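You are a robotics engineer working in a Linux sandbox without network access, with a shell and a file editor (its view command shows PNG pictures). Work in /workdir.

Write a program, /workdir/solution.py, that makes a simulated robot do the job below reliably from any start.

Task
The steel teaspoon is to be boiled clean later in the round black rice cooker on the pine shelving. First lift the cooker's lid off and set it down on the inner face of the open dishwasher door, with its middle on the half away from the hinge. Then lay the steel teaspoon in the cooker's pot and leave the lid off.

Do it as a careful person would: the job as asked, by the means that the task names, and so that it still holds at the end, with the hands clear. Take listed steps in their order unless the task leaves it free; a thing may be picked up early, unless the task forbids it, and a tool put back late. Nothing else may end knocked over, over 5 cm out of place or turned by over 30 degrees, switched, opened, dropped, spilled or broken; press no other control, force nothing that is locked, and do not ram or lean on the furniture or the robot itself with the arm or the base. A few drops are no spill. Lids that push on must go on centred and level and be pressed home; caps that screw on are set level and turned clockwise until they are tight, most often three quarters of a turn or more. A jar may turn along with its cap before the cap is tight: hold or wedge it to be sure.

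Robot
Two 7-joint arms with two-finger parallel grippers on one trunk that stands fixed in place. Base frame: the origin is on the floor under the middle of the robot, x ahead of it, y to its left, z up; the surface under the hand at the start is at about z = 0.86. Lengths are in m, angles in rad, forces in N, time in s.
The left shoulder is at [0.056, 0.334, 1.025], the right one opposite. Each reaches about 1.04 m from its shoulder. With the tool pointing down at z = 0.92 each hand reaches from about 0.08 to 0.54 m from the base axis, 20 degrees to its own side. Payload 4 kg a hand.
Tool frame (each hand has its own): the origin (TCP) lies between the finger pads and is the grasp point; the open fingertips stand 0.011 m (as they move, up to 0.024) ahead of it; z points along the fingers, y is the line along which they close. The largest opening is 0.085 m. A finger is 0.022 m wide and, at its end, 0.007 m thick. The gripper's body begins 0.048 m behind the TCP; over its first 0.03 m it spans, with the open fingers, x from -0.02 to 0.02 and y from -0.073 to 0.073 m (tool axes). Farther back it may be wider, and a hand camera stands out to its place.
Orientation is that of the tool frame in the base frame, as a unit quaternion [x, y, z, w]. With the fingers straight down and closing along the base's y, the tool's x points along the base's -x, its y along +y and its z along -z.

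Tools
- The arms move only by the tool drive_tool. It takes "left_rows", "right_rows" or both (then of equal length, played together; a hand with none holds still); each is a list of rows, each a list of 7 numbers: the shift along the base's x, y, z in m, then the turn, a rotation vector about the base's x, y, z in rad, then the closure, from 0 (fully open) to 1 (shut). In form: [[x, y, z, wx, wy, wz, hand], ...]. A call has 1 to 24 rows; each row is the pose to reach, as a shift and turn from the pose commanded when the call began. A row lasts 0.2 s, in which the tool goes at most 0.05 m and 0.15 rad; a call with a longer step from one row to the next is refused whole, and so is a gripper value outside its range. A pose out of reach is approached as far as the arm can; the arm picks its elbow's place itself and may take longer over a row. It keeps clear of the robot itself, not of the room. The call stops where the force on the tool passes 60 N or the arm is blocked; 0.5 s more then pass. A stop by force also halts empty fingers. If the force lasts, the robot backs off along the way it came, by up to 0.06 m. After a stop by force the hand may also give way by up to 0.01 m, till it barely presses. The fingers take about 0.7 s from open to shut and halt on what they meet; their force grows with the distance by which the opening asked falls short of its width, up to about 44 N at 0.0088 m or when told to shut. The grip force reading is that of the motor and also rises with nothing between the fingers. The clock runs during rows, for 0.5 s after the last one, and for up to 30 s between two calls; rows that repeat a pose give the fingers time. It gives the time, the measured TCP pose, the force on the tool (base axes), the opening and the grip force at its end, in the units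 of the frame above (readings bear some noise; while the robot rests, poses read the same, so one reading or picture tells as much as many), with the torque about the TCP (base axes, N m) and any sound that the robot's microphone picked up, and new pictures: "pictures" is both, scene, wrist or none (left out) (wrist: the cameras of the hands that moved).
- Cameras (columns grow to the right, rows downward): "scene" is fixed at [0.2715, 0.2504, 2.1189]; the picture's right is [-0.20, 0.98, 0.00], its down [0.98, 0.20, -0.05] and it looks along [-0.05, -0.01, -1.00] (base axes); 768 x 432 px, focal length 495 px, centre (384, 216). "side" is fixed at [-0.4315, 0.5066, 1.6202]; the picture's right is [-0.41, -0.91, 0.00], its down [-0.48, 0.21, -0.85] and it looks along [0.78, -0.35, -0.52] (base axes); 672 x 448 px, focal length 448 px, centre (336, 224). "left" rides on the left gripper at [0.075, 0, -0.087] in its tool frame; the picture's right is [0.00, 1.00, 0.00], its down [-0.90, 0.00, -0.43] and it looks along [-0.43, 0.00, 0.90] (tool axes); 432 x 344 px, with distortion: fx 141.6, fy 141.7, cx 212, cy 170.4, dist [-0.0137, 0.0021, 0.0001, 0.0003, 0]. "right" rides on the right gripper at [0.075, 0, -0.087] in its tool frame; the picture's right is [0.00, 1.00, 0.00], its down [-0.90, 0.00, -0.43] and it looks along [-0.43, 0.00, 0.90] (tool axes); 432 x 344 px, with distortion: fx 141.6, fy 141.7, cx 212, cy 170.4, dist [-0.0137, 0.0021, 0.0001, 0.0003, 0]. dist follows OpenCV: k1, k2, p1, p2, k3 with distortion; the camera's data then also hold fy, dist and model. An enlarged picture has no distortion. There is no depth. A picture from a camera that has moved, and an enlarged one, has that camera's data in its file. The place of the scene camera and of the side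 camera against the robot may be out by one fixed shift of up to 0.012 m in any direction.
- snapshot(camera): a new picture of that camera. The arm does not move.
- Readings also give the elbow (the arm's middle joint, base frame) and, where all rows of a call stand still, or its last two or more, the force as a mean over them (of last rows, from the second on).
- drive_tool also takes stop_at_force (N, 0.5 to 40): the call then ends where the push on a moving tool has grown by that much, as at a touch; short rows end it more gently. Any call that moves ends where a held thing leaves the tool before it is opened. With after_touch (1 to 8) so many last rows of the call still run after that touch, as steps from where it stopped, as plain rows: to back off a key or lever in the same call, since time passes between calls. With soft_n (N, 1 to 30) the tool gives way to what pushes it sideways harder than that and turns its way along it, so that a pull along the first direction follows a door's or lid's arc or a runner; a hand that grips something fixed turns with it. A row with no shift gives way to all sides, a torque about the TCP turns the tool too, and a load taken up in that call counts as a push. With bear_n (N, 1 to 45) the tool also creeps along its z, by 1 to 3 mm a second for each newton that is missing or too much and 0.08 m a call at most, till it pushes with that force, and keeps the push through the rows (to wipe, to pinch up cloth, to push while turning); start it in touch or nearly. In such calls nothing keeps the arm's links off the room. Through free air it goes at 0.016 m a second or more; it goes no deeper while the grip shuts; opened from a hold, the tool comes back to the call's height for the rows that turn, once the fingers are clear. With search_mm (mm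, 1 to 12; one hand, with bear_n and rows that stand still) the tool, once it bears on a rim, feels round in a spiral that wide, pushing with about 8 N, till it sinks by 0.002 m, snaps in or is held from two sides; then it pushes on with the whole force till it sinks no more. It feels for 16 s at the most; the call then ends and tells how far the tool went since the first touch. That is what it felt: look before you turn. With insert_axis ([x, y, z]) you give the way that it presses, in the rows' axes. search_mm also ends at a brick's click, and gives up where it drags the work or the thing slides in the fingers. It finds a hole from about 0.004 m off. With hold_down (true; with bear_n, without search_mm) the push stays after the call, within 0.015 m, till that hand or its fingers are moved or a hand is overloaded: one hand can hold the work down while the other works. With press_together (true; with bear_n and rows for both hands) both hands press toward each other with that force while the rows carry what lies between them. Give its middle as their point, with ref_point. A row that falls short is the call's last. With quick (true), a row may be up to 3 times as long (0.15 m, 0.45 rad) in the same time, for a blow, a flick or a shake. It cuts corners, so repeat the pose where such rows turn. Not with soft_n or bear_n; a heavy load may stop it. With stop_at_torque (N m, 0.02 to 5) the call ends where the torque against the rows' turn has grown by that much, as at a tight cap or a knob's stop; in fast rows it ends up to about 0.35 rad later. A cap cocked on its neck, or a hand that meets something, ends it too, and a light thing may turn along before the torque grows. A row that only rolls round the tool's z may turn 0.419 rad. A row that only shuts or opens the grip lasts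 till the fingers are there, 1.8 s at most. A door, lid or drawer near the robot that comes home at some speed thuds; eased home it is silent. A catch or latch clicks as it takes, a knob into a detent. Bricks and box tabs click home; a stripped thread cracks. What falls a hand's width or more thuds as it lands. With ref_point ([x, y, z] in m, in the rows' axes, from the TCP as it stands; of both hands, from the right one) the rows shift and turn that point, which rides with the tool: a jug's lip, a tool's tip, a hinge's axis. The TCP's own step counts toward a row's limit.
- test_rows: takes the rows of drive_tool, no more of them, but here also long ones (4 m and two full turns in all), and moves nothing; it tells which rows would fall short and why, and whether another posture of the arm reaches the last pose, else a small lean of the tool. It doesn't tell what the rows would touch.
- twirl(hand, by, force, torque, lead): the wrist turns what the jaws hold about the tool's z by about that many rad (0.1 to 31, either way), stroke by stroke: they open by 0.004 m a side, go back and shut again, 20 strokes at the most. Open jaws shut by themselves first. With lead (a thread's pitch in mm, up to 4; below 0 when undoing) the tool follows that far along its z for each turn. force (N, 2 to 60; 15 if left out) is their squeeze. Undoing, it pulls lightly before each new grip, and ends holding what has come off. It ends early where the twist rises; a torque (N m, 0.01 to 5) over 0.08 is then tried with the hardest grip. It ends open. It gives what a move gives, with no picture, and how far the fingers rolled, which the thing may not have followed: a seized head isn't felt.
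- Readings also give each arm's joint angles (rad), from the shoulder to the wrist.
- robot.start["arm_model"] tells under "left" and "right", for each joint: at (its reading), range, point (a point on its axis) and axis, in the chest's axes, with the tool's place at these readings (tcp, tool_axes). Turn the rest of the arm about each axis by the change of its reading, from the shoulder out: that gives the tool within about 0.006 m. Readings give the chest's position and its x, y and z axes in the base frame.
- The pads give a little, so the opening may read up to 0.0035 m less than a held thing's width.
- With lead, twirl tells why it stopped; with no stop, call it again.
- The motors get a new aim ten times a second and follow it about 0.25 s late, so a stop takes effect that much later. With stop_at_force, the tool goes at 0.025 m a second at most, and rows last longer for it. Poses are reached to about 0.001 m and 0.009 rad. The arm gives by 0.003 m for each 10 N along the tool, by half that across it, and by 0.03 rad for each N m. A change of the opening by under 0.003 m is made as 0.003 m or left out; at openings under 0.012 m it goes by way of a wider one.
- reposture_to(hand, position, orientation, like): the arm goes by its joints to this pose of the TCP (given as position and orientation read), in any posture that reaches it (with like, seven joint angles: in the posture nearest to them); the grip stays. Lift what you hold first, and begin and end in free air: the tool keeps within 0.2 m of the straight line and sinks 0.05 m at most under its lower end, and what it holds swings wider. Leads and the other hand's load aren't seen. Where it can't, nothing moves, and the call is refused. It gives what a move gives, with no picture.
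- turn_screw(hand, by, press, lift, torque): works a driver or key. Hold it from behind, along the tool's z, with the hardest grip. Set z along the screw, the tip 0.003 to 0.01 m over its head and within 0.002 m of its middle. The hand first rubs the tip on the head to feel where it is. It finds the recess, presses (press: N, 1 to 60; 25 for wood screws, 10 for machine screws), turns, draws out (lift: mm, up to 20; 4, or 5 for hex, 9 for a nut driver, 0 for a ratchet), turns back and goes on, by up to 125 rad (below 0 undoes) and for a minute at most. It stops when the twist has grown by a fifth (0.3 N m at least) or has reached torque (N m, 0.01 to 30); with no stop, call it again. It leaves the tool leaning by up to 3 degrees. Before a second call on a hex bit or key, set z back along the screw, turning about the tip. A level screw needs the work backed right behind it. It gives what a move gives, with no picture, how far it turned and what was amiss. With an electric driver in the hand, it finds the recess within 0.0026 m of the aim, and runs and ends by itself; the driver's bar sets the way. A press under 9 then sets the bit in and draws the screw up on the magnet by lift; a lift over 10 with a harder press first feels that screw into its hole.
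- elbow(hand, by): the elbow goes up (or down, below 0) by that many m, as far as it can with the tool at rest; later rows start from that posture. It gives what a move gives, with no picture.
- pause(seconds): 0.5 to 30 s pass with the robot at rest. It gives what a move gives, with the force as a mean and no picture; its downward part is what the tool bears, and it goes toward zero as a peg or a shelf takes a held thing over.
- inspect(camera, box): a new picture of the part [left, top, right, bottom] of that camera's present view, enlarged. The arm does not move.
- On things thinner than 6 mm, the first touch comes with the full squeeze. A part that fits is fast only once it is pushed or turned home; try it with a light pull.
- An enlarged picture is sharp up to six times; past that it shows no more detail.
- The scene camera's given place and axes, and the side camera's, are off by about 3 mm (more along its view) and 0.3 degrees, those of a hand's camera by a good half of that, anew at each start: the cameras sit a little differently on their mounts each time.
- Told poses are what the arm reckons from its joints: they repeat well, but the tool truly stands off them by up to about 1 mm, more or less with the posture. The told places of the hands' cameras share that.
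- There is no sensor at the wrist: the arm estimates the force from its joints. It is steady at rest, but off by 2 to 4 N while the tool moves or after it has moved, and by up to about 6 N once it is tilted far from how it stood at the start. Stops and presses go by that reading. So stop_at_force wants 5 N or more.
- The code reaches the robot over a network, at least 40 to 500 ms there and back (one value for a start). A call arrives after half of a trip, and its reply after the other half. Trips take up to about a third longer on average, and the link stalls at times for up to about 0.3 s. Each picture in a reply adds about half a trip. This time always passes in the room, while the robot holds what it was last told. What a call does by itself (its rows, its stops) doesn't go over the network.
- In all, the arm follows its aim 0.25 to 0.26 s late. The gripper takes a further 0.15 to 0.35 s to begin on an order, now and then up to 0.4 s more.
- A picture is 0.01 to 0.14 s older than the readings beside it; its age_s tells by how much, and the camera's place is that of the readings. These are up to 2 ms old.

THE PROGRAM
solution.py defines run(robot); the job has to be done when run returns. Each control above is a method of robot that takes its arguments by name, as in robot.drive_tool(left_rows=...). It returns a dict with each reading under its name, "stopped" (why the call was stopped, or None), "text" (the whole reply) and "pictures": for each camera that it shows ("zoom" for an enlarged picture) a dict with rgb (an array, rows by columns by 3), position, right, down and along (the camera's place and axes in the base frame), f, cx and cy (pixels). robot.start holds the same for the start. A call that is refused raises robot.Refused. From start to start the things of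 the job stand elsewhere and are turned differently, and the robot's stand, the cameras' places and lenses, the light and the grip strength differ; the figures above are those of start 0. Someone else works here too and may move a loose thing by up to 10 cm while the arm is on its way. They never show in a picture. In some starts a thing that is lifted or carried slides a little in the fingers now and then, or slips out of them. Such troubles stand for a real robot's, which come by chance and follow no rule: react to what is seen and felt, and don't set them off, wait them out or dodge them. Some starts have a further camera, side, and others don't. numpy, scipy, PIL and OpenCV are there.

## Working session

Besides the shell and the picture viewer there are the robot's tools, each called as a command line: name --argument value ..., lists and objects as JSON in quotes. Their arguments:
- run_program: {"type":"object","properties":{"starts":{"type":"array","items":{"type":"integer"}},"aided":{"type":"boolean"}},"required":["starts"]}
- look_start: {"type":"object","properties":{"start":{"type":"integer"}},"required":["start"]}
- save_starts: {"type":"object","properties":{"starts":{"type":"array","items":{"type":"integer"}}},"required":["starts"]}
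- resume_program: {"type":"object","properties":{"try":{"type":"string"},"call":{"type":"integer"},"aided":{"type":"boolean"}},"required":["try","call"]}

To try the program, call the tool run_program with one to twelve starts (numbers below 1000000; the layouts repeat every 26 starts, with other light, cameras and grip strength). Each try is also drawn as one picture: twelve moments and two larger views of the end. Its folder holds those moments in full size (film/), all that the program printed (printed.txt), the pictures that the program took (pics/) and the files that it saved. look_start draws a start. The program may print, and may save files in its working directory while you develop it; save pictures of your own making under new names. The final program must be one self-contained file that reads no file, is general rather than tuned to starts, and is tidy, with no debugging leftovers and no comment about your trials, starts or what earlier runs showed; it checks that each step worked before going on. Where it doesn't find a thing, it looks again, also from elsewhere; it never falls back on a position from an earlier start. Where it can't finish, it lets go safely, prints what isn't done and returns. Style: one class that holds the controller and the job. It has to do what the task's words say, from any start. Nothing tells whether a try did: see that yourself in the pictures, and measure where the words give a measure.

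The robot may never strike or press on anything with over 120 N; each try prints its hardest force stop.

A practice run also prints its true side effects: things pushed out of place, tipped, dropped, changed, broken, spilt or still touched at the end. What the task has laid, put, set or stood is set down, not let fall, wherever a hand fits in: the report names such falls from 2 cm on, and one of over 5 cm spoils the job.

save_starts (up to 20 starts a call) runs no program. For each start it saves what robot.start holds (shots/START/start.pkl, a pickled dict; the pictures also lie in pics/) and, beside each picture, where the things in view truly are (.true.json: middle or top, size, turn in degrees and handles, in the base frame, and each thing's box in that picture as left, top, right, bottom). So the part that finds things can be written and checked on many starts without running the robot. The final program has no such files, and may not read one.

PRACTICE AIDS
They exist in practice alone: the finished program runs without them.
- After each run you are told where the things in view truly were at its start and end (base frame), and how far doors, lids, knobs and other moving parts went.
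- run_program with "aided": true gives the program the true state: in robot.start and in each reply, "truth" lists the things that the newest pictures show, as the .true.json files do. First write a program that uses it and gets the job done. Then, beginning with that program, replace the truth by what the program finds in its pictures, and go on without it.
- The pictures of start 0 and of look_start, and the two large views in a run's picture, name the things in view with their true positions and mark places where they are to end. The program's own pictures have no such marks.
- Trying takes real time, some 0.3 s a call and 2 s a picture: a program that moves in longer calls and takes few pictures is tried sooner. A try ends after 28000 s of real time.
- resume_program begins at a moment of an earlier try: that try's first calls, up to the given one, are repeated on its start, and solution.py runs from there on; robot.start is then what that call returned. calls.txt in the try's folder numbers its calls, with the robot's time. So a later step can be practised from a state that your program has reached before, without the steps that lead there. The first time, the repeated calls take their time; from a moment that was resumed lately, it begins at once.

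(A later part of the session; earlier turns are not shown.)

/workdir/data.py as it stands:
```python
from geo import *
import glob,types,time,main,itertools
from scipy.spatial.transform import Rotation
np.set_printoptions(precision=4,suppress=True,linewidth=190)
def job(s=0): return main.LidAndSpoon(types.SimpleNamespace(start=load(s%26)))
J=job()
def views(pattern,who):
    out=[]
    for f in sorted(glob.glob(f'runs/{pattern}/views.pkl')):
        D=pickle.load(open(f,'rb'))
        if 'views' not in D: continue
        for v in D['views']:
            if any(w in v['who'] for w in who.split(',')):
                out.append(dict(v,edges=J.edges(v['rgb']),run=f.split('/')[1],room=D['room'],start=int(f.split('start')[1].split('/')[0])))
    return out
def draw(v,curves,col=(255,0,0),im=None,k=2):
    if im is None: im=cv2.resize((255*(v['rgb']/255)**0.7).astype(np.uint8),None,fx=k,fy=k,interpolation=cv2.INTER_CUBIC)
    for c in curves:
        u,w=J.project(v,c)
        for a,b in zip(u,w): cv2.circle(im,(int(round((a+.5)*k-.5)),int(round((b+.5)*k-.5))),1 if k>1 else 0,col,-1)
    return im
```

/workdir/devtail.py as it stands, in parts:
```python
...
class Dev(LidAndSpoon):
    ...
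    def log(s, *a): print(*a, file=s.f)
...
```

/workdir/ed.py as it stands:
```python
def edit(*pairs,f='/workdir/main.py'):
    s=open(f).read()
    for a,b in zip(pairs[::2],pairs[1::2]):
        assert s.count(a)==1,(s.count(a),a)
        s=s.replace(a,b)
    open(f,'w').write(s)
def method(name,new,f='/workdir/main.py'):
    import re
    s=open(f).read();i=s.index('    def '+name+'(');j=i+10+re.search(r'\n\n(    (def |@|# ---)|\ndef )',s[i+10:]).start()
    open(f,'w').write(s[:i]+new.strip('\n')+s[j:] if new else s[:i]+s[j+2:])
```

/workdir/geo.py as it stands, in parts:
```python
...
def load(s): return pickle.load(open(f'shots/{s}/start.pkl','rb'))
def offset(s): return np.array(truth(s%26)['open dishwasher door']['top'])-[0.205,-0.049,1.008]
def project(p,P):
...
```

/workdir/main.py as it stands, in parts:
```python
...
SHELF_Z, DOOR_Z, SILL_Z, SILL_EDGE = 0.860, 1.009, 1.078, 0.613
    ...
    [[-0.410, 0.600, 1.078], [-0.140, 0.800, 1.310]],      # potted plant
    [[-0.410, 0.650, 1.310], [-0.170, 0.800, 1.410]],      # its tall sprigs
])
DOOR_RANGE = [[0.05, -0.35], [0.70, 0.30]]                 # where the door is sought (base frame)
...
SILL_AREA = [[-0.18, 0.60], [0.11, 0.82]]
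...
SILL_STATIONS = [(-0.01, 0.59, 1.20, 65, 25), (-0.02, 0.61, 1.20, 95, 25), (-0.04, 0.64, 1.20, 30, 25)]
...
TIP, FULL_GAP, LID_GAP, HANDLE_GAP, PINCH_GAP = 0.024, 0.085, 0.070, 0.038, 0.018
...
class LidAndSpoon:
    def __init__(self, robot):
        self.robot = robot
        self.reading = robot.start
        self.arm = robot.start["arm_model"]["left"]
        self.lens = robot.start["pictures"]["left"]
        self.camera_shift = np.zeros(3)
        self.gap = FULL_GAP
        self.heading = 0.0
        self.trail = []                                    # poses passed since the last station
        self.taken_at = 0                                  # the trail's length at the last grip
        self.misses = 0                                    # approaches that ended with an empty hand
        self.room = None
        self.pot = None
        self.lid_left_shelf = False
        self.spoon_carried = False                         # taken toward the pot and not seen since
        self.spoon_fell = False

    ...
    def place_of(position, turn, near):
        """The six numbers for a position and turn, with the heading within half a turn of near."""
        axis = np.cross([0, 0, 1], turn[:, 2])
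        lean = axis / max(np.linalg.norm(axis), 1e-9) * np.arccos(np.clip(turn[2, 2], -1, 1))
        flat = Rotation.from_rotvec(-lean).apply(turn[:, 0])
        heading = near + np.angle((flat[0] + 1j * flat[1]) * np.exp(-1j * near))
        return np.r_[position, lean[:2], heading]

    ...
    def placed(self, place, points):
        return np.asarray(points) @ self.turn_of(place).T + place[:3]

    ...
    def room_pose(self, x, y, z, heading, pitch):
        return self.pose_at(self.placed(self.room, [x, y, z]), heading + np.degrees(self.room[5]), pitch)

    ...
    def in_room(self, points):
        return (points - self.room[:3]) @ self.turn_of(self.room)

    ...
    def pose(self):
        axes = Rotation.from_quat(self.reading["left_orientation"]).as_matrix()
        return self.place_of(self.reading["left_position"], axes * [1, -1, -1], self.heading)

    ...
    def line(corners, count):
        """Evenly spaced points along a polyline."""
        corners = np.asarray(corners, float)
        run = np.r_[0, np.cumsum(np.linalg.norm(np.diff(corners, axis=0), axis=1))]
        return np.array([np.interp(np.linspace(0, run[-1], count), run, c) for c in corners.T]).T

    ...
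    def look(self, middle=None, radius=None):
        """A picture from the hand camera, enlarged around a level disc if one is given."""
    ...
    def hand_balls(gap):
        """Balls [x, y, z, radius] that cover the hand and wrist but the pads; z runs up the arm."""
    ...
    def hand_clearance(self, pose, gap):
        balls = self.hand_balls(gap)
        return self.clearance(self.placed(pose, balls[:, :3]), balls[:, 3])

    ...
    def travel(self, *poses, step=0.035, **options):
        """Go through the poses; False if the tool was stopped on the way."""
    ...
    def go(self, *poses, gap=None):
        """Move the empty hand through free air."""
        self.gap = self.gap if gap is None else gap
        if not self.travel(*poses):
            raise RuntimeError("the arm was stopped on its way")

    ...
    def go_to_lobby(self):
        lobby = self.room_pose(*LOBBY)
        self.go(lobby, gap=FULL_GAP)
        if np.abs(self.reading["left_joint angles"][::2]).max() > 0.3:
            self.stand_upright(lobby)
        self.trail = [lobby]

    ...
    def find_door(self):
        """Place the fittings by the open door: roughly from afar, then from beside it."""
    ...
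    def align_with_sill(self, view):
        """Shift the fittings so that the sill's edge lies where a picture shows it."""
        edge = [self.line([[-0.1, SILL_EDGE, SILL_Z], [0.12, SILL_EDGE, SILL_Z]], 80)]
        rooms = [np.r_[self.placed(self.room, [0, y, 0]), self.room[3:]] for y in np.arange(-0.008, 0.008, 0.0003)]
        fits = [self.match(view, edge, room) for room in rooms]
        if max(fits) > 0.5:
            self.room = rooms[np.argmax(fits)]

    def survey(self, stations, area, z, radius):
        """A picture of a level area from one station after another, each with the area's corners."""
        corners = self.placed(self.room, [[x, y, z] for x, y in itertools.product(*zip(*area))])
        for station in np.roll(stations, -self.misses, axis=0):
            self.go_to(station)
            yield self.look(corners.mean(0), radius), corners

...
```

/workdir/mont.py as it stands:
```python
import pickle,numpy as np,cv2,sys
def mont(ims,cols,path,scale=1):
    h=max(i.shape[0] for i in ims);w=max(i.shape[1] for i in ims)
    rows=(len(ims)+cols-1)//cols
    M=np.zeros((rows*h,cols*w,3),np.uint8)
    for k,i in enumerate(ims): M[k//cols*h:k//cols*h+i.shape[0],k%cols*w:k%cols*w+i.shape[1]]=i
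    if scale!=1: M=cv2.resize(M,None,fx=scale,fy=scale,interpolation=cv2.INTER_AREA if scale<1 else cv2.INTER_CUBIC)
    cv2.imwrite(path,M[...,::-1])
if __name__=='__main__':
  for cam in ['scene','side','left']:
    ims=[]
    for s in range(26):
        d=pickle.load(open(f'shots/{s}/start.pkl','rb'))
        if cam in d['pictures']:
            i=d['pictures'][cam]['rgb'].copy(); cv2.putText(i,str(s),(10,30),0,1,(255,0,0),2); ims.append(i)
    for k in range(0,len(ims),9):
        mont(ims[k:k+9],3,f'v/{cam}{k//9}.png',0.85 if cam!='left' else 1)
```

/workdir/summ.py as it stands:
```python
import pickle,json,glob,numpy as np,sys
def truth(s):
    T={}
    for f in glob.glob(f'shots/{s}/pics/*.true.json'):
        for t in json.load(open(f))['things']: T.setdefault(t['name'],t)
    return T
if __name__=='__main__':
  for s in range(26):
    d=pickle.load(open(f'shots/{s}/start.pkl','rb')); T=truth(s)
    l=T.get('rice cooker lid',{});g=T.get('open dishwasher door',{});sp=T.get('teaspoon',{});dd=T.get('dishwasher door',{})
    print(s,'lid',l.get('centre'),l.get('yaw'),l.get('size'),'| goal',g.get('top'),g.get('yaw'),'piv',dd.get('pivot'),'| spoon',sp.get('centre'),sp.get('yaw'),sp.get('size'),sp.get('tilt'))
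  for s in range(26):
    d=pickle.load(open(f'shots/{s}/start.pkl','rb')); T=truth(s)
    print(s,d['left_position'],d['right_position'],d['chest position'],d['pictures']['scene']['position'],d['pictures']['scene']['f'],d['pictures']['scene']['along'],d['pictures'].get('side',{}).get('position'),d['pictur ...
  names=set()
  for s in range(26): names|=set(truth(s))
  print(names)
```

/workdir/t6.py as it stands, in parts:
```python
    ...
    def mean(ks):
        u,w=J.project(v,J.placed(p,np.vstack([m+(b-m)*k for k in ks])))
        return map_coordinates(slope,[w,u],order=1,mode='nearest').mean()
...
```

View /workdir/runs/014_start17/film.png

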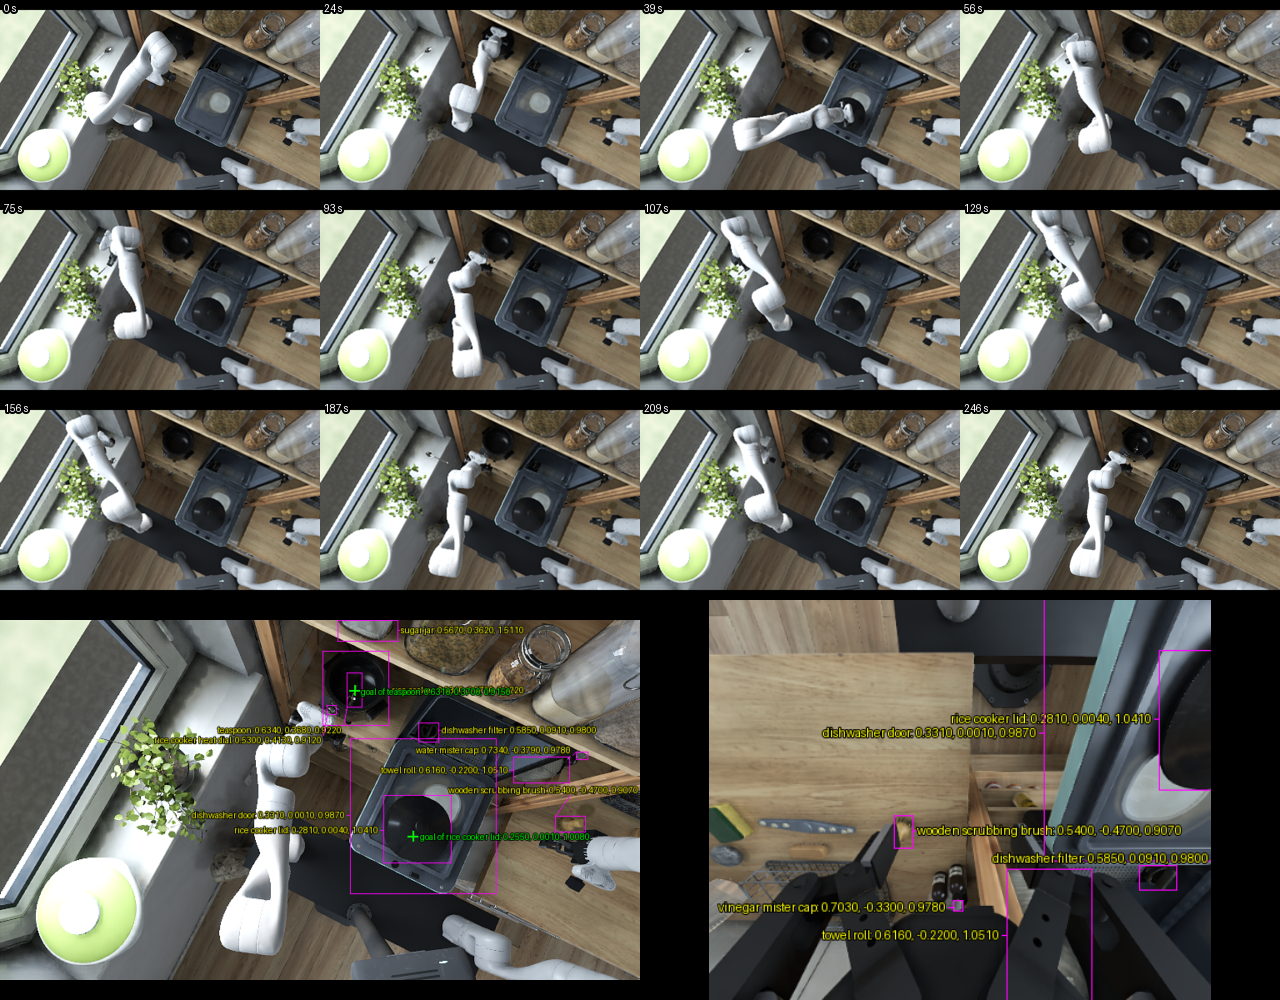

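View /workdir/v/a.png

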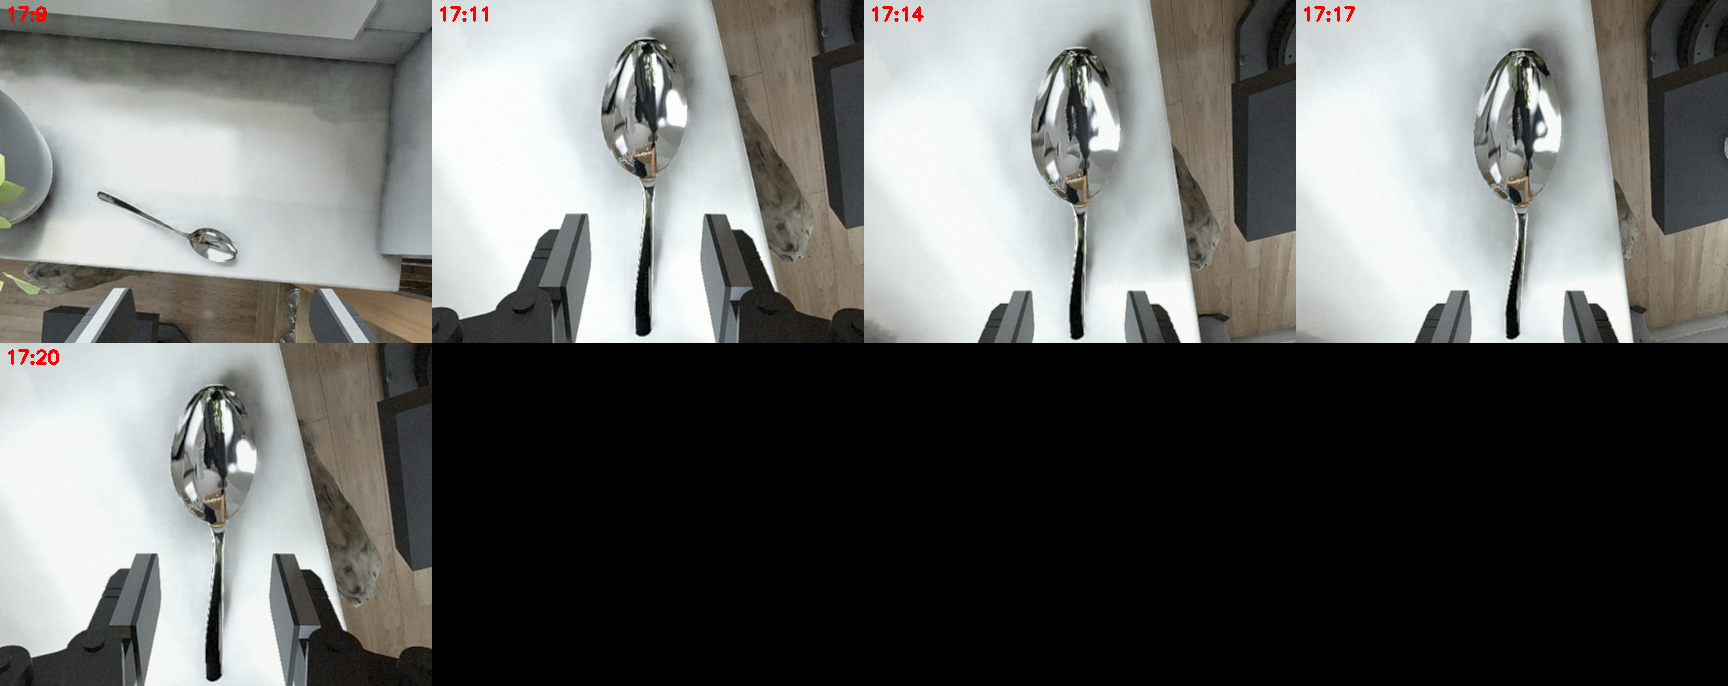

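```bash
cd /workdir && cat > t14.py <<'EOF'
from data import *
import json
seen=set()
for f in glob.glob('shots/*/pics/*.true.json')+glob.glob('shots/*/*.true.json'):
    t=json.load(open(f));t=t['things'] if isinstance(t,dict) else t
    n=int(f.split('/')[1])
    for x in t:
        c=np.array(x.get('centre',[0,0,0]))-offset(n%26)-[0.281,-0.049,0]
        if x['name'] not in seen and c[1]>0.5 and c[0]<0.2: seen.add(x['name']);print(n,c,x)
D=pickle.load(open('runs/014_start17/views.pkl','rb'));J.room=D['room'];print(J.room)
for i,dz in ((11,0),(14,-.005),(17,-.005),(20,0),(20,-0.02)):
    v=D['views'][i];p=J.place_of(v['tcp']+[0,0,dz],v['axes']*[1,-1,-1],0)
    B=J.hand_balls(0.018);P=J.in_room(J.placed(p,B[:,:3]))
    print(i,J.in_room(p[:3]),np.degrees(p[3:]),'clear',J.hand_clearance(p,0.018));k=np.argsort(P[:,0]-B[:,3])[:3];print(np.c_[P[k],B[k,3]])
EOF
python3 t14.py; python3 - <<'EOF'
import cv2,numpy as np
ims=[cv2.imread('/workdir/runs/014_start17/film/'+f) for f in ('05_93s.png','06_107s.png','07_129s.png','08_156s.png')]
print(ims[0].shape)
h,w=ims[0].shape[:2]
c=[cv2.resize(i[0:int(h*.8),int(w*.12):int(w*.52)],None,fx=1.6*768/w,fy=1.6*768/w,interpolation=cv2.INTER_CUBIC) for i in ims]
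cv2.imwrite('/workdir/v/b.png',np.hstack(c))
EOF
```

```text
3 [0.025 0.67  1.085] {'name': 'teaspoon', 'centre': [0.306, 0.621, 1.085], 'size': [0.14, 0.029, 0.014], 'yaw': 45.0, 'tilt': 0, 'foot_top_z': [1.078, 1.092], 'handles': [[0.292, 0.607, 1.085]], 'box': [76, 287, 126, 308]}
5 [-0.257  0.658  1.185] {'name': 'potted plant', 'centre': [0.024, 0.609, 1.185], 'size': [0.299, 0.197, 0.455], 'yaw': 0.0, 'tilt': 0, 'foot_top_z': [0.957, 1.412], 'box': [0, 205, 204, 448]}
[ 0.3295  0.0004  0.      0.      0.     -0.0062]
11 [-0.0674  0.6547  1.1244] [  1.9354   3.978  -18.7738] clear 0.024839904323292795
[[-0.0952  0.663   1.2169  0.02  ]
 [-0.0938  0.6624  1.2368  0.02  ]
 [-0.0458  0.6444  1.4335  0.06  ]]
14 [-0.0886  0.6615  1.1189] [  5.3122  15.078  -18.9437] clear 0.02201911377751555
[[-0.098   0.6644  1.2153  0.02  ]
 [-0.0928  0.6626  1.2346  0.02  ]
 [-0.1003  0.6337  1.1475  0.01  ]]
17 [-0.0868  0.664   1.1192] [  1.5488  16.7675 -18.3911] clear 0.02642260355244983
[[-0.0936  0.6728  1.2155  0.02  ]
 [-0.0878  0.6723  1.2346  0.02  ]
 [-0.0971  0.6378  1.1498  0.01  ]]
20 [-0.0668  0.6545  1.1218] [  1.5659   3.8039 -19.    ] clear 0.025200098278631265
[[-0.0948  0.6636  1.2141  0.02  ]
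 [-0.0935  0.663   1.2341  0.02  ]
 [-0.0461  0.6462  1.431   0.06  ]]
20 [-0.0668  0.6545  1.1018] [  1.5659   3.8039 -19.    ] clear 0.025200098278631265
[[-0.0948  0.6636  1.1941  0.02  ]
 [-0.0935  0.663   1.2141  0.02  ]
 [-0.0461  0.6462  1.411   0.06  ]]
(400, 640, 3)
```

View /workdir/v/b.png

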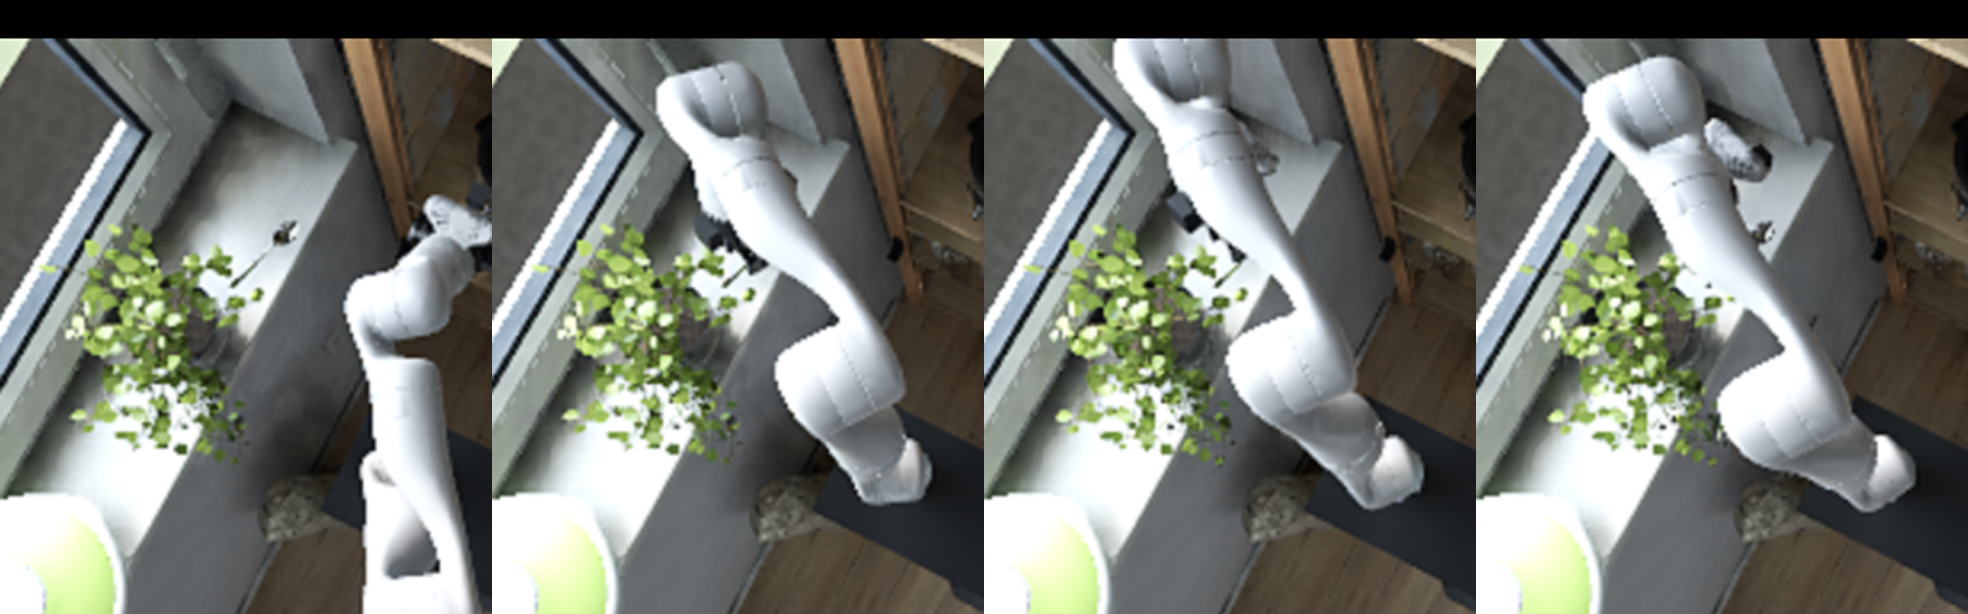

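```bash
cd /workdir && cat > probetail.py <<'EOF'

def _probe(s):
    s.find_door(); s.go_to_lobby()
    view, _ = next(s.survey(SILL_STATIONS, SILL_AREA, SILL_Z, 0.16)); s.align_with_sill(view)
    for heading in (0, 90):
        for z in (1.108, 1.135, 1.165):
            for y in (0.56, 0.59, 0.62, 0.65, 0.68, 0.71, 0.735):
                if heading == 90 and y > 0.7: continue
                a = s.room_pose(-0.02, y, z, heading, 0)
                s.go(a, gap=PINCH_GAP)
                ok = s.travel(s.room_pose(-0.11, y, z, heading, 0), step=0.004, stop_at_force=6)
                s.log('PROBE', heading, z, y, 'free' if ok else 'touch', s.in_room(s.pose[:3]))
                s.go(a)
            s.go(s.room_pose(-0.02, 0.58, z + 0.03, heading, 0))
    for y in (0.6, 0.68):
        s.go(s.room_pose(0.03, y, 1.2, 150, 20)); s.look()
    s.go(s.room_pose(0.0, 0.58, 1.2, 60, 0))
Dev.run = _probe
EOF
cat main.py devtail.py probetail.py > solution.py
```

```text
(no output)
```

run_program --starts '[10]' --aided true

```text
start 10: the program crashed; ended at 366 s after 125 calls; force stops 0; side effects: none; picture: runs/015_start10/film.png
truly, at the start (base frame, m): rice cooker lid middle [0.551, 0.352, 1.01], turned -107.0 degrees; open dishwasher door top [0.205, 0.001, 1.008], turned 0.0 degrees; teaspoon middle [0.306, 0.74, 1.085], turned -51.0 degrees; towel roll middle [0.566, -0.22, 1.051]; wooden scrubbing brush middle [0.49, -0.47, 0.907], turned 0.0 degrees; sugar jar middle [0.517, 0.362, 1.511], turned -90.0 degrees; vinegar mister button middle [0.653, -0.33, 0.981], slid to -0.0 (shut 0.0, open 0.004); vinegar mister cap middle [0.653, -0.33, 0.978], turned -70.0 degrees; water mister cap middle [0.684, -0.379, 0.978], turned -70.0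 degrees; lentils jar middle [0.533, 0.202, 1.526], turned -88.0 degrees; rice jar middle [0.506, 0.492, 1.509], turned -90.0 degrees; vinegar mister middle [0.653, -0.33, 0.915], turned -70.0 degrees; rice cooker heat dial middle [0.447, 0.385, 0.912], turned to 210.0 degrees (shut 210.0, open 0.0); sugar jar clip middle [0.452, 0.362, 1.585], turned to -0.0 degrees (shut 0.0, open 80.0); sump cover middle [0.535, -0.027, 0.987], turned 0.0 degrees; dishwasher door middle [0.281, 0.0, 0.987], turned to 89.0 degrees (shut 0.0, open 89.0)
truly, at the end (base frame, m): rice cooker lid middle [0.551, 0.352, 1.01], turned -107.0 degrees; open dishwasher door top [0.205, 0.001, 1.008], turned 0.0 degrees; teaspoon middle [0.299, 0.679, 1.085], turned -54.0 degrees; towel roll middle [0.566, -0.22, 1.051]; wooden scrubbing brush middle [0.49, -0.47, 0.907], turned 0.0 degrees; potted plant middle [-0.012, 0.661, 1.185], turned -19.0 degrees; vinegar mister button middle [0.653, -0.33, 0.981], slid to -0.0 (shut 0.0, open 0.004); vinegar mister cap middle [0.653, -0.33, 0.978], turned -70.0 degrees; water mister cap middle [0.684, -0.379, 0.978], turned -70.0 degrees; vinegar mister middle [0.653, -0.33, 0.915], turned -70.0 degrees; sump cover middle [0.535, -0.027, 0.987], turned 0.0 degrees; dishwasher door middle [0.281, 0.0, 0.987], turned to 89.0 degrees (shut 0.0, open 89.0); rice jar middle [0.506, 0.492, 1.509], turned -90.0 degrees; water mister middle [0.684, -0.379, 0.915], turned -70.0 degrees; lid middle [0.48, -0.122, 0.812], turned 0.0 degrees; soap mister middle [0.7, -0.322, 0.915], turned -70.0 degrees
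truly, parts that move: vinegar mister button slides from 0 (shut) to 4 (open) mm: -0 at the start, -0 to -0 on the way, -0 at the end; rice cooker heat dial turns from 210 (shut) to 0 (open) degrees: 210 at the start, 210 to 210 on the way, 210 at the end; sugar jar clip turns from 0 (shut) to 80 (open) degrees: -0 at the start, -0 to -0 on the way, -0 at the end; dishwasher door turns from 0 (shut) to 89 (open) degrees: 89 at the start, 89 to 89 on the way, 89 at the end; turmeric jar lid turns from 0 (shut) to 150 (open) degrees: -0 at the start, -0 to -0 on the way, -0 at the end
Traceback (most recent call last):
  File "solution.py", line 903, in run
    try: j.run()
         ~~~~~^^
  File "solution.py", line 920, in _probe
    s.go(s.room_pose(0.03, y, 1.2, 150, 20)); s.look()
    ~~~~^^^^^^^^^^^^^^^^^^^^^^^^^^^^^^^^^^^^
  File "solution.py", line 450, in go
    raise RuntimeError("the arm was stopped on its way")
RuntimeError: the arm was stopped on its way
```

```bash
cd /workdir && cp main.py solution.py; grep PROBE runs/015_start10/log.txt; tail -3 runs/015_start10/log.txt
```

```text
PROBE 0 1.108 0.56 free [-0.11   0.56   1.108]
PROBE 0 1.108 0.59 free [-0.11   0.59   1.108]
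PROBE 0 1.108 0.62 touch [-0.072  0.619  1.109]
PROBE 0 1.108 0.65 touch [-0.062  0.65   1.108]
PROBE 0 1.108 0.68 free [-0.11   0.679  1.109]
PROBE 0 1.108 0.71 free [-0.11   0.71   1.109]
PROBE 0 1.108 0.735 free [-0.11   0.735  1.108]
PROBE 0 1.135 0.56 free [-0.11   0.56   1.135]
PROBE 0 1.135 0.59 free [-0.11   0.59   1.135]
PROBE 0 1.135 0.62 touch [-0.091  0.619  1.135]
PROBE 0 1.135 0.65 touch [-0.103  0.649  1.135]
PROBE 0 1.135 0.68 free [-0.11   0.68   1.135]
PROBE 0 1.135 0.71 free [-0.11   0.71   1.135]
PROBE 0 1.135 0.735 free [-0.111  0.735  1.135]
PROBE 0 1.165 0.56 free [-0.11   0.56   1.165]
PROBE 0 1.165 0.59 free [-0.11   0.59   1.165]
PROBE 0 1.165 0.62 free [-0.109  0.619  1.165]
PROBE 0 1.165 0.65 free [-0.11   0.65   1.165]
PROBE 0 1.165 0.68 free [-0.11   0.68   1.165]
PROBE 0 1.165 0.71 touch [-0.107  0.709  1.165]
PROBE 0 1.165 0.735 free [-0.11   0.736  1.164]
PROBE 90 1.108 0.56 free [-0.11   0.559  1.108]
PROBE 90 1.108 0.59 free [-0.111  0.59   1.109]
PROBE 90 1.108 0.62 touch [-0.099  0.62   1.109]
PROBE 90 1.108 0.65 touch [-0.105  0.65   1.108]
PROBE 90 1.108 0.68 free [-0.11   0.68   1.108]
PROBE 90 1.135 0.56 free [-0.11   0.56   1.135]
PROBE 90 1.135 0.59 free [-0.11   0.59   1.135]
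PROBE 90 1.135 0.62 free [-0.11   0.619  1.135]
PROBE 90 1.135 0.65 free [-0.11   0.65   1.135]
PROBE 90 1.135 0.68 free [-0.109  0.68   1.135]
PROBE 90 1.165 0.56 free [-0.111  0.559  1.164]
PROBE 90 1.165 0.59 free [-0.109  0.59   1.165]
PROBE 90 1.165 0.62 touch [-0.093  0.62   1.165]
PROBE 90 1.165 0.65 free [-0.11   0.65   1.165]
PROBE 90 1.165 0.68 free [-0.111  0.68   1.164]
122 _probe 360.3 [0.263 0.582 1.196] F [-2.0, 1.1, -0.2] gap 0.0182 q [-0.4  0.   0.5  1.4 -0.   1.8 -0.7] 
123 _probe 363.5 [0.311 0.602 1.199] F [-0.9, 0.0, -0.1] gap 0.0182 q [-0.2  0.2  0.5  1.2  0.2  1.9 -1.8] 
125 _probe 365.5 [0.31  0.625 1.2  ] F [-1.3, 2.5, -0.5] gap 0.0182 q [-0.3  0.3  0.5  1.1  0.2  1.9 -1.8] stopped in row 3 (left hand): the arm was blocked the left wrist leant on something, up to 44 N stops so far: 1
```

```bash
cd /workdir; cat geo.py; cat > t15.py <<'EOF'
from data import *
xs=np.arange(-0.26,-0.08,0.003);ys=np.arange(0.53,0.80,0.003);zs=np.arange(0.94,1.44,0.003)
G=np.stack(np.meshgrid(xs,ys,zs,indexing='ij'),-1);S=np.zeros(G.shape[:3]);N=S.copy();ims=[]
for d in sorted(glob.glob('shots/*/start.pkl')):
    n=int(d.split('/')[1]);st=pickle.load(open(d,'rb'))
    for cam,v in st['pictures'].items():
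        P=G+offset(n%26)+[0.281,-0.049,0]
        u,w=J.project(v,P);h,W=v['rgb'].shape[:2];ok=(u>0)&(w>0)&(u<W-1)&(w<h-1)&((P-v['position'])@v['along']>0.05)
        r,g,b=v['rgb'].astype(float).transpose(2,0,1);m=((g>r*1.02)&(g>b*1.22+4)).astype(np.uint8)
        m=cv2.dilate(m,np.ones((4,4),np.uint8))
        hit=m[np.clip(w,0,h-1).round().astype(int),np.clip(u,0,W-1).round().astype(int)]*ok
        if hit.mean()>0.06: S+=hit;N+=ok;print(n,cam,round(hit.mean(),2),round(ok.mean(),2),np.round(v['position'],2),end='; ')
R=S/np.maximum(N,1)*(N>=5)
np.savez('plant.npz',R=R,xs=xs,ys=ys,zs=zs)
def show(M,a,b,na,nb):
    im=cv2.applyColorMap((np.clip((M.T[::-1]-0.45)/0.5,0,1)*255).astype(np.uint8),cv2.COLORMAP_INFERNO);im=cv2.resize(im,None,fx=5,fy=5,interpolation=cv2.INTER_NEAREST)
    for t in np.arange(np.ceil(a[0]/.04)*.04,a[-1],.04): x=int((t-a[0])/.003*5);cv2.line(im,(x,0),(x,2000),(90,90,90),1);cv2.putText(im,'%.2f'%t,(x,12),0,.4,(255,255,255),1)
    for t in np.arange(np.ceil(b[0]/.04)*.04,b[-1],.04): y=int((b[-1]-t)/.003*5);cv2.line(im,(0,y),(2000,y),(90,90,90),1);cv2.putText(im,nb+'%.2f'%t,(0,y),0,.4,(255,255,255),1)
    return np.pad(im,((0,len(zs)*5-im.shape[0]),(0,10),(0,0)),constant_values=128)
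cv2.imwrite('v/a.png',np.hstack([show(R.max(1),xs,zs,'x','z'),show(R.max(2),xs,ys,'x','y'),show(R[xs>-0.17].max(0),ys,zs,'y','z')]))
EOF
python3 t15.py
```

```text
import numpy as np,cv2,pickle
from summ import truth
from mont import mont
def load(s): return pickle.load(open(f'shots/{s}/start.pkl','rb'))
def offset(s): return np.array(truth(s%26)['open dishwasher door']['top'])-[0.205,-0.049,1.008]
def project(p,P):
    d=np.asarray(P,float)-p['position']
    z=d@p['along']; x=d@p['right']/z; y=d@p['down']/z
    if 'dist' in p and p['dist'] is not None:
        k1,k2,p1,p2,k3=p['dist']; r=x*x+y*y; g=1+k1*r+k2*r*r+k3*r**3
        x,y=x*g+2*p1*x*y+p2*(r+2*x*x),y*g+p1*(r+2*y*y)+2*p2*x*y
    u=p['cx']+p['f']*x; v=p['cy']+p.get('fy',p['f'])*y
    u=np.where(z>0,u,-1e4)
    return np.stack([u,v],-1)
def plane(p,o,a,b,w,h,res,half=0.5):
    j,i=np.meshgrid(np.arange(w),np.arange(h))
    P=np.array(o)+j[...,None]*res*np.array(a)+i[...,None]*res*np.array(b)
    uv=(project(p,P)-half).astype(np.float32)
    return cv2.remap(p['rgb'],uv[...,0],uv[...,1],cv2.INTER_CUBIC)
def grid(im,a0,da,b0,db,step=0.05):
    im=im.copy();h,w=im.shape[:2];ov=im.copy()
    for k in range(-60,60):
        u=int(round((k*step-a0)/da))
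        if 0<=u<w: cv2.line(ov,(u,0),(u,h),(0,255,255),1); 
        v=int(round((k*step-b0)/db))
        if 0<=v<h: cv2.line(ov,(0,v),(w,v),(0,255,255),1)
    im=cv2.addWeighted(im,0.75,ov,0.25,0)
    for k in range(-60,60,2):
        u=int(round((k*step-a0)/da));v=int(round((k*step-b0)/db))
        if 0<=u<w: cv2.putText(im,'%.2f'%(k*step),(u,12),0,0.4,(255,0,0),1)
        if 0<=v<h: cv2.putText(im,'%.2f'%(k*step),(0,v),0,0.4,(255,0,0),1)
    return im
def ray(p,uv):
    K=np.array([[p['f'],0,p['cx']],[0,p.get('fy',p['f']),p['cy']],[0,0,1]])
    x,y=cv2.undistortPoints(np.array([[uv]],float),K,np.array(p.get('dist',np.zeros(5)),float))[0,0]
    d=p['along']+x*p['right']+y*p['down'];return d/np.linalg.norm(d)
def tri(obs):
    A=np.zeros((3,3));b=np.zeros(3)
    for p,uv in obs:
        d=ray(p,uv);M=np.eye(3)-np.outer(d,d);A+=M;b+=M@p['position']
    P=np.linalg.solve(A,b);return P.round(3),[np.round(project(p,P)-uv,1) for p,uv in obs]
0 scene 0.36 1.0 [0.27 0.25 2.12]; 0 side 0.37 0.84 [-0.43  0.51  1.62]; 1 scene 0.35 1.0 [0.11 0.2  2.1 ]; 1 side 0.41 1.0 [-0.52  0.52  2.1 ]; 10 scene 0.35 1.0 [0.2  0.14 2.15]; 10 side 0.29 0.85 [-0.34  0.68  1.75]; 11 scene 0.32 1.0 [0.04 0.18 2.1 ]; 11 side 0.41 1.0 [-0.53  0.49  2.12]; 12 scene 0.24 0.98 [0.08 0.23 2.07]; 13 scene 0.22 0.79 [0.25 0.37 2.15]; 13 side 0.36 0.97 [-0.45  0.34  1.69]; 14 scene 0.38 0.98 [0.1  0.27 2.08]; 14 side 0.19 0.59 [-0.32  0.58  1.7 ]; 15 scene 0.34 0.95 [0.2  0.32 2.09]; 15 side 0.15 0.57 [-0.27  0.63  1.72]; 16 scene 0.39 1.0 [0.06 0.18 2.11]; 16 side 0.43 0.98 [-0.33  0.61  1.74]; 17 scene 0.35 1.0 [0.11 0.25 2.1 ]; 17 side 0.24 0.82 [-0.54  0.29  1.42]; 18 scene 0.42 1.0 [0.12 0.02 2.11]; 18 side 0.42 0.99 [-0.36  0.49  1.79]; 19 scene 0.36 1.0 [0.17 0.24 2.1 ]; 19 side 0.41 0.98 [-0.5   0.52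  2.05]; 2 scene 0.23 0.63 [-0.43  0.4   1.62]; 2 side 0.41 1.0 [-1.18  0.47  1.78]; 20 scene 0.45 1.0 [0.09 0.01 2.11]; 20 side 0.38 0.96 [-0.17  0.56  1.96]; 21 scene 0.46 1.0 [0.02 0.12 2.09]; 21 side 0.4 0.92 [-0.31  0.55  1.82]; 22 scene 0.38 1.0 [0.07 0.15 2.11]; 22 side 0.42 1.0 [-0.41  0.47  1.73]; 23 scene 0.4 0.99 [-0.5   0.59  2.13]; 23 side 0.24 0.84 [-0.61  0.3   1.32]; 24 scene 0.2 0.68 [0.03 0.53 1.94]; 25 scene 0.36 0.89 [0.24 0.16 2.16]; 25 side 0.43 0.96 [-0.47  0.37  1.73]; 3 scene 0.17 0.62 [-0.57  0.36  1.32]; 4 scene 0.11 1.0 [0.14 0.03 2.11]; 4 side 0.38 1.0 [-0.67  0.28  2.02]; 5 scene 0.32 1.0 [-0.01  0.1   2.05]; 5 side 0.41 0.91 [-0.42  0.44  1.68]; 6 scene 0.33 1.0 [0.   0.27 2.09]; 6 side 0.44 1.0 [-0.44  0.52  1.67]; 7 scene 0.3 0.87 [0.05 0.14 2.09]; 7 side 0.28 0.76 [-0.47  0.38  1.63]; 8 scene 0.23 1.0 [0.1  0.17 2.1 ]; 8 side 0.36 0.94 [-0.35  0.58  2.21]; 9 scene 0.29 1.0 [0.18 0.15 2.13]; 
```

View /workdir/v/a.png

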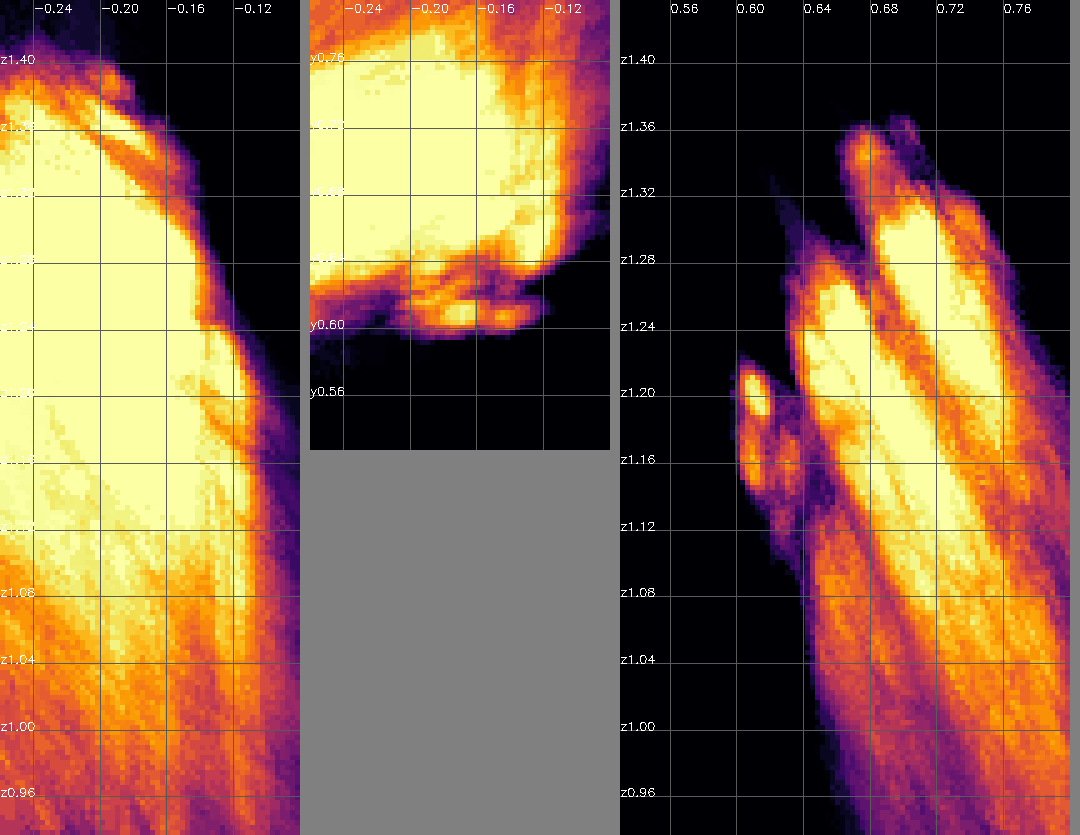

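```bash
cd /workdir && python3 - <<'EOF'
from ed import *
edit('''    [[-0.410, 0.650, 1.310], [-0.170, 0.800, 1.410]],      # its tall sprigs
''','''    [[-0.410, 0.650, 1.310], [-0.165, 0.800, 1.410]],      # its tall sprigs
    [[-0.200, 0.630, 1.180], [-0.108, 0.670, 1.245]],      # its side sprig
    [[-0.200, 0.595, 1.140], [-0.125, 0.630, 1.210]],      # its front sprig
''')
EOF
cat > t16.py <<'EOF'
from data import *
import re,ast
print([tuple(np.r_[(np.array(truth(n)['teaspoon']['centre'])-offset(n)-[0.281,-0.049,0])[:2].round(3),truth(n)['teaspoon']['yaw']].tolist()) for n in range(26)])
seen=set()
for f in sorted(glob.glob('runs/*/log.txt'))[::-1]:
    n=int(f.split('start')[1].split('/')[0]);P=[]
    if n in seen or '015_' in f: continue
    for a in open(f):
        if 'TRUE teaspoon' in a:
            if 'HAND' in a and len(P) and P[-1][2]>1.086: break
            m=re.search(r'(\[[^]]*\]) (\S+)',a);P.append(np.r_[np.array(ast.literal_eval(m[1]))-offset(n)-[0.281,-0.049,0],float(m[2])])
        if P and re.search(r' gap 0\.00',a): break
    if len(P)>0:
        seen.add(n);t=truth(n%26)['teaspoon'];p0=np.array(t['centre'])-offset(n)-[0.281,-0.049,0];d=P[-1][:2]-p0[:2]
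        if np.linalg.norm(d)>0.004: print(n,p0[:2],t['yaw'],'->',P[-1][[0,1,3]],'by %.3f dir %.0f'%(np.linalg.norm(d),np.degrees(np.arctan2(d[1],d[0]))))
print(len(seen))
EOF
python3 t16.py; python3 t2.py layouts | cut -c1-220
```

```text
[(0.02, 0.689, -76.0), (-0.024, 0.726, -118.0), (0.049, 0.638, 169.0), (0.025, 0.67, 45.0), (-0.001, 0.754, -79.0), (-0.033, 0.696, -52.0), (-0.036, 0.755, 112.0), (0.06, 0.644, 150.0), (0.012, 0.71, -120.0), (-0.023, 0.73, 45.0), (0.025, 0.739, -51.0), (-0.031, 0.743, 118.0), (0.03, 0.67, 141.0), (0.059, 0.747, 119.0), (-0.049, 0.659, -107.0), (-0.004, 0.657, 102.0), (-0.012, 0.734, 153.0), (-0.026, 0.715, -23.0), (0.035, 0.761, 131.0), (0.01, 0.649, 42.0), (-0.008, 0.743, 129.0), (0.054, 0.751, 146.0), (-0.021, 0.746, 104.0), (0.065, 0.741, 111.0), (-0.019, 0.657, 112.0), (-0.026, 0.743, -84.0)]
63 [-0.031  0.743] 118.0 -> [  0.048   0.7   131.   ] by 0.090 dir -29
3 [0.025 0.67 ] 45.0 -> [ 0.002  0.765 41.   ] by 0.098 dir 104
25 [-0.026  0.743] -84.0 -> [ -0.092   0.742 -81.   ] by 0.066 dir -179
17 [-0.026  0.715] -23.0 -> [ -0.074   0.659 -18.   ] by 0.074 dir -131
16 [-0.012  0.734] 153.0 -> [  0.051   0.672 151.   ] by 0.088 dir -45
73 [0.054 0.751] 146.0 -> [ -0.021   0.716 144.   ] by 0.083 dir -155
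70 [0.035 0.761] 131.0 -> [  0.066   0.705 131.   ] by 0.064 dir -61
54 [0.049 0.638] 169.0 -> [  0.039   0.7   170.   ] by 0.063 dir 99
53 [-0.024  0.726] -118.0 -> [   0.064    0.706 -121.   ] by 0.090 dir -13
9 [-0.023  0.73 ] 45.0 -> [ 0.066  0.692 48.   ] by 0.097 dir -23
23 [0.065 0.741] 111.0 -> [-0.032  0.722 74.   ] by 0.099 dir -169
21 [0.054 0.751] 146.0 -> [ -0.031   0.719 141.   ] by 0.091 dir -159
1 [-0.024  0.726] -118.0 -> [   0.045    0.685 -135.   ] by 0.080 dir -31
36
0 [  0.02    0.689 -76.   ] grip a=-40 tilt=0 h=-76 grip a=-80 tilt=0 h=-90 lay [ -0. -20.  -1.] 0.019 grip_spoon 0.013 shift_to_edge 0.7
1 [  -0.024    0.726 -118.   ] grip a=-41 tilt=9 h=62 grip a=-80 tilt=0 h=-90 lay [ -0. -20.  -0.] 0.016 grip_spoon 0.013 shift_to_edge 0.8
2 [  0.049   0.638 169.   ] grip a=-40 tilt=0 h=169 grip a=-80 tilt=0 h=-90 lay [  2. -20.   6.] 0.01 shift_to_edge 0.013 shift_to_edge 0.7
3 [ 0.025  0.67  45.   ] grip a=-40 tilt=6 h=45 grip a=-80 tilt=0 h=-90 lay [ -2. -20.  -6.] 0.019 grip_spoon 0.013 shift_to_edge 0.7
4 [ -0.001   0.754 -79.   ] grip a=-41 tilt=8 h=-79 grip a=-80 tilt=0 h=-90 lay [  2. -20.   5.] 0.013 shift_to_edge 0.005 shift_to_edge 0.8
5 [ -0.033   0.696 -52.   ] grip a=-40 tilt=0 h=-52 grip a=-80 tilt=0 h=-90 lay [ -0. -20.  -1.] 0.018 grip_spoon 0.013 shift_to_edge 0.7
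6 [ -0.036   0.755 112.   ] grip a=-39 tilt=13 h=-68 grip a=-80 tilt=0 h=-90 lay [  2. -20.   5.] 0.013 grip_spoon 0.003 shift_to_edge 0.7
7 [  0.06    0.644 150.   ] grip a=-41 tilt=4 h=150 grip a=-80 tilt=0 h=-90 lay [  4. -20.  12.] 0.015 shift_to_edge 0.013 shift_to_edge 0.7
8 [   0.012    0.71  -120.   ] grip a=-41 tilt=8 h=60 grip a=-80 tilt=0 h=-90 lay [  4. -20.  10.] 0.019 grip_spoon 0.013 shift_to_edge 0.8
9 [-0.023  0.73  45.   ] grip a=-39 tilt=13 h=45 grip a=-80 tilt=0 h=-90 lay [  3. -20.   7.] 0.017 grip_spoon 0.013 shift_to_edge 0.7
10 [  0.025   0.739 -51.   ] grip a=-40 tilt=8 h=-51 grip a=-80 tilt=0 h=-90 lay [  1. -20.   3.] 0.016 grip_spoon 0.013 shift_to_edge 0.7
11 [ -0.031   0.743 118.   ] grip a=-39 tilt=8 h=-62 grip a=-80 tilt=0 h=-90 lay [  2. -20.   6.] 0.019 grip_spoon 0.008 shift_to_edge 0.7
12 [  0.03   0.67 141.  ] grip a=-40 tilt=0 h=141 grip a=-80 tilt=0 h=-90 lay [ -1. -20.  -2.] 0.019 grip_spoon 0.013 shift_to_edge 0.7
13 [  0.059   0.747 119.   ] grip a=-40 tilt=13 h=-61 grip a=-80 tilt=0 h=-90 lay [  1. -20.   4.] 0.012 grip_spoon 0.008 shift_to_edge 0.8
14 [  -0.049    0.659 -107.   ] grip a=-40 tilt=14 h=72 grip a=-39 tilt=4 h=73 grip a=-80 tilt=0 h=-90 lay [  2. -20.   6.] 0.009 release_spoon 0.013 shift_to_edge 1.1
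15 [ -0.004   0.657 102.   ] grip a=-40 tilt=0 h=102 grip a=-80 tilt=0 h=-90 lay [ -1. -20.  -2.] 0.019 grip_spoon 0.015 shift_to_edge 0.7
16 [ -0.012   0.734 153.   ] grip a=-40 tilt=6 h=-27 grip a=-80 tilt=0 h=-90 lay [  4. -20.  11.] 0.016 grip_spoon 0.013 shift_to_edge 0.7
17 [ -0.026   0.715 -23.   ] grip a=-40 tilt=0 h=-23 grip a=-80 tilt=0 h=-90 lay [  1. -20.   4.] 0.019 grip_spoon 0.013 shift_to_edge 0.7
18 [  0.035   0.761 131.   ] grip a=-40 tilt=20 h=-51 grip a=-80 tilt=0 h=-90 lay [  4. -20.  10.] 0.014 grip_spoon 0.008 shift_to_edge 0.8
19 [ 0.01   0.649 42.   ] grip a=-40 tilt=0 h=42 grip a=-80 tilt=0 h=-90 lay [  0. -20.   1.] 0.019 grip_spoon 0.013 shift_to_edge 0.7
20 [ -0.008   0.743 129.   ] grip a=-39 tilt=9 h=-51 grip a=-80 tilt=0 h=-90 lay [  4. -20.  11.] 0.019 grip_spoon 0.013 shift_to_edge 0.7
21 [  0.054   0.751 146.   ] grip a=-40 tilt=18 h=145 grip a=-40 tilt=0 h=-34 grip a=-80 tilt=0 h=-90 lay [  4. -20.  10.] 0.008 shift_to_edge 0.008 shift_to_edge 1.1
22 [ -0.021   0.746 104.   ] grip a=-39 tilt=9 h=-76 grip a=-80 tilt=0 h=-90 lay [  3. -20.   9.] 0.018 grip_spoon 0.007 shift_to_edge 0.7
23 [  0.065   0.741 111.   ] grip a=-40 tilt=12 h=-69 grip a=-80 tilt=0 h=-90 lay [  3. -20.   8.] 0.013 grip_spoon 0.008 shift_to_edge 0.7
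24 [ -0.019   0.657 112.   ] grip a=-40 tilt=0 h=-68 grip a=-80 tilt=0 h=-90 lay [  3. -24.   7.] 0.019 grip_spoon 0.014 shift_to_edge 1.0
25 [ -0.026   0.743 -84.   ] grip a=-41 tilt=4 h=-84 grip a=-80 tilt=0 h=-90 lay [  1. -20.   4.] 0.019 grip_spoon 0.011 shift_to_edge 0.7
```

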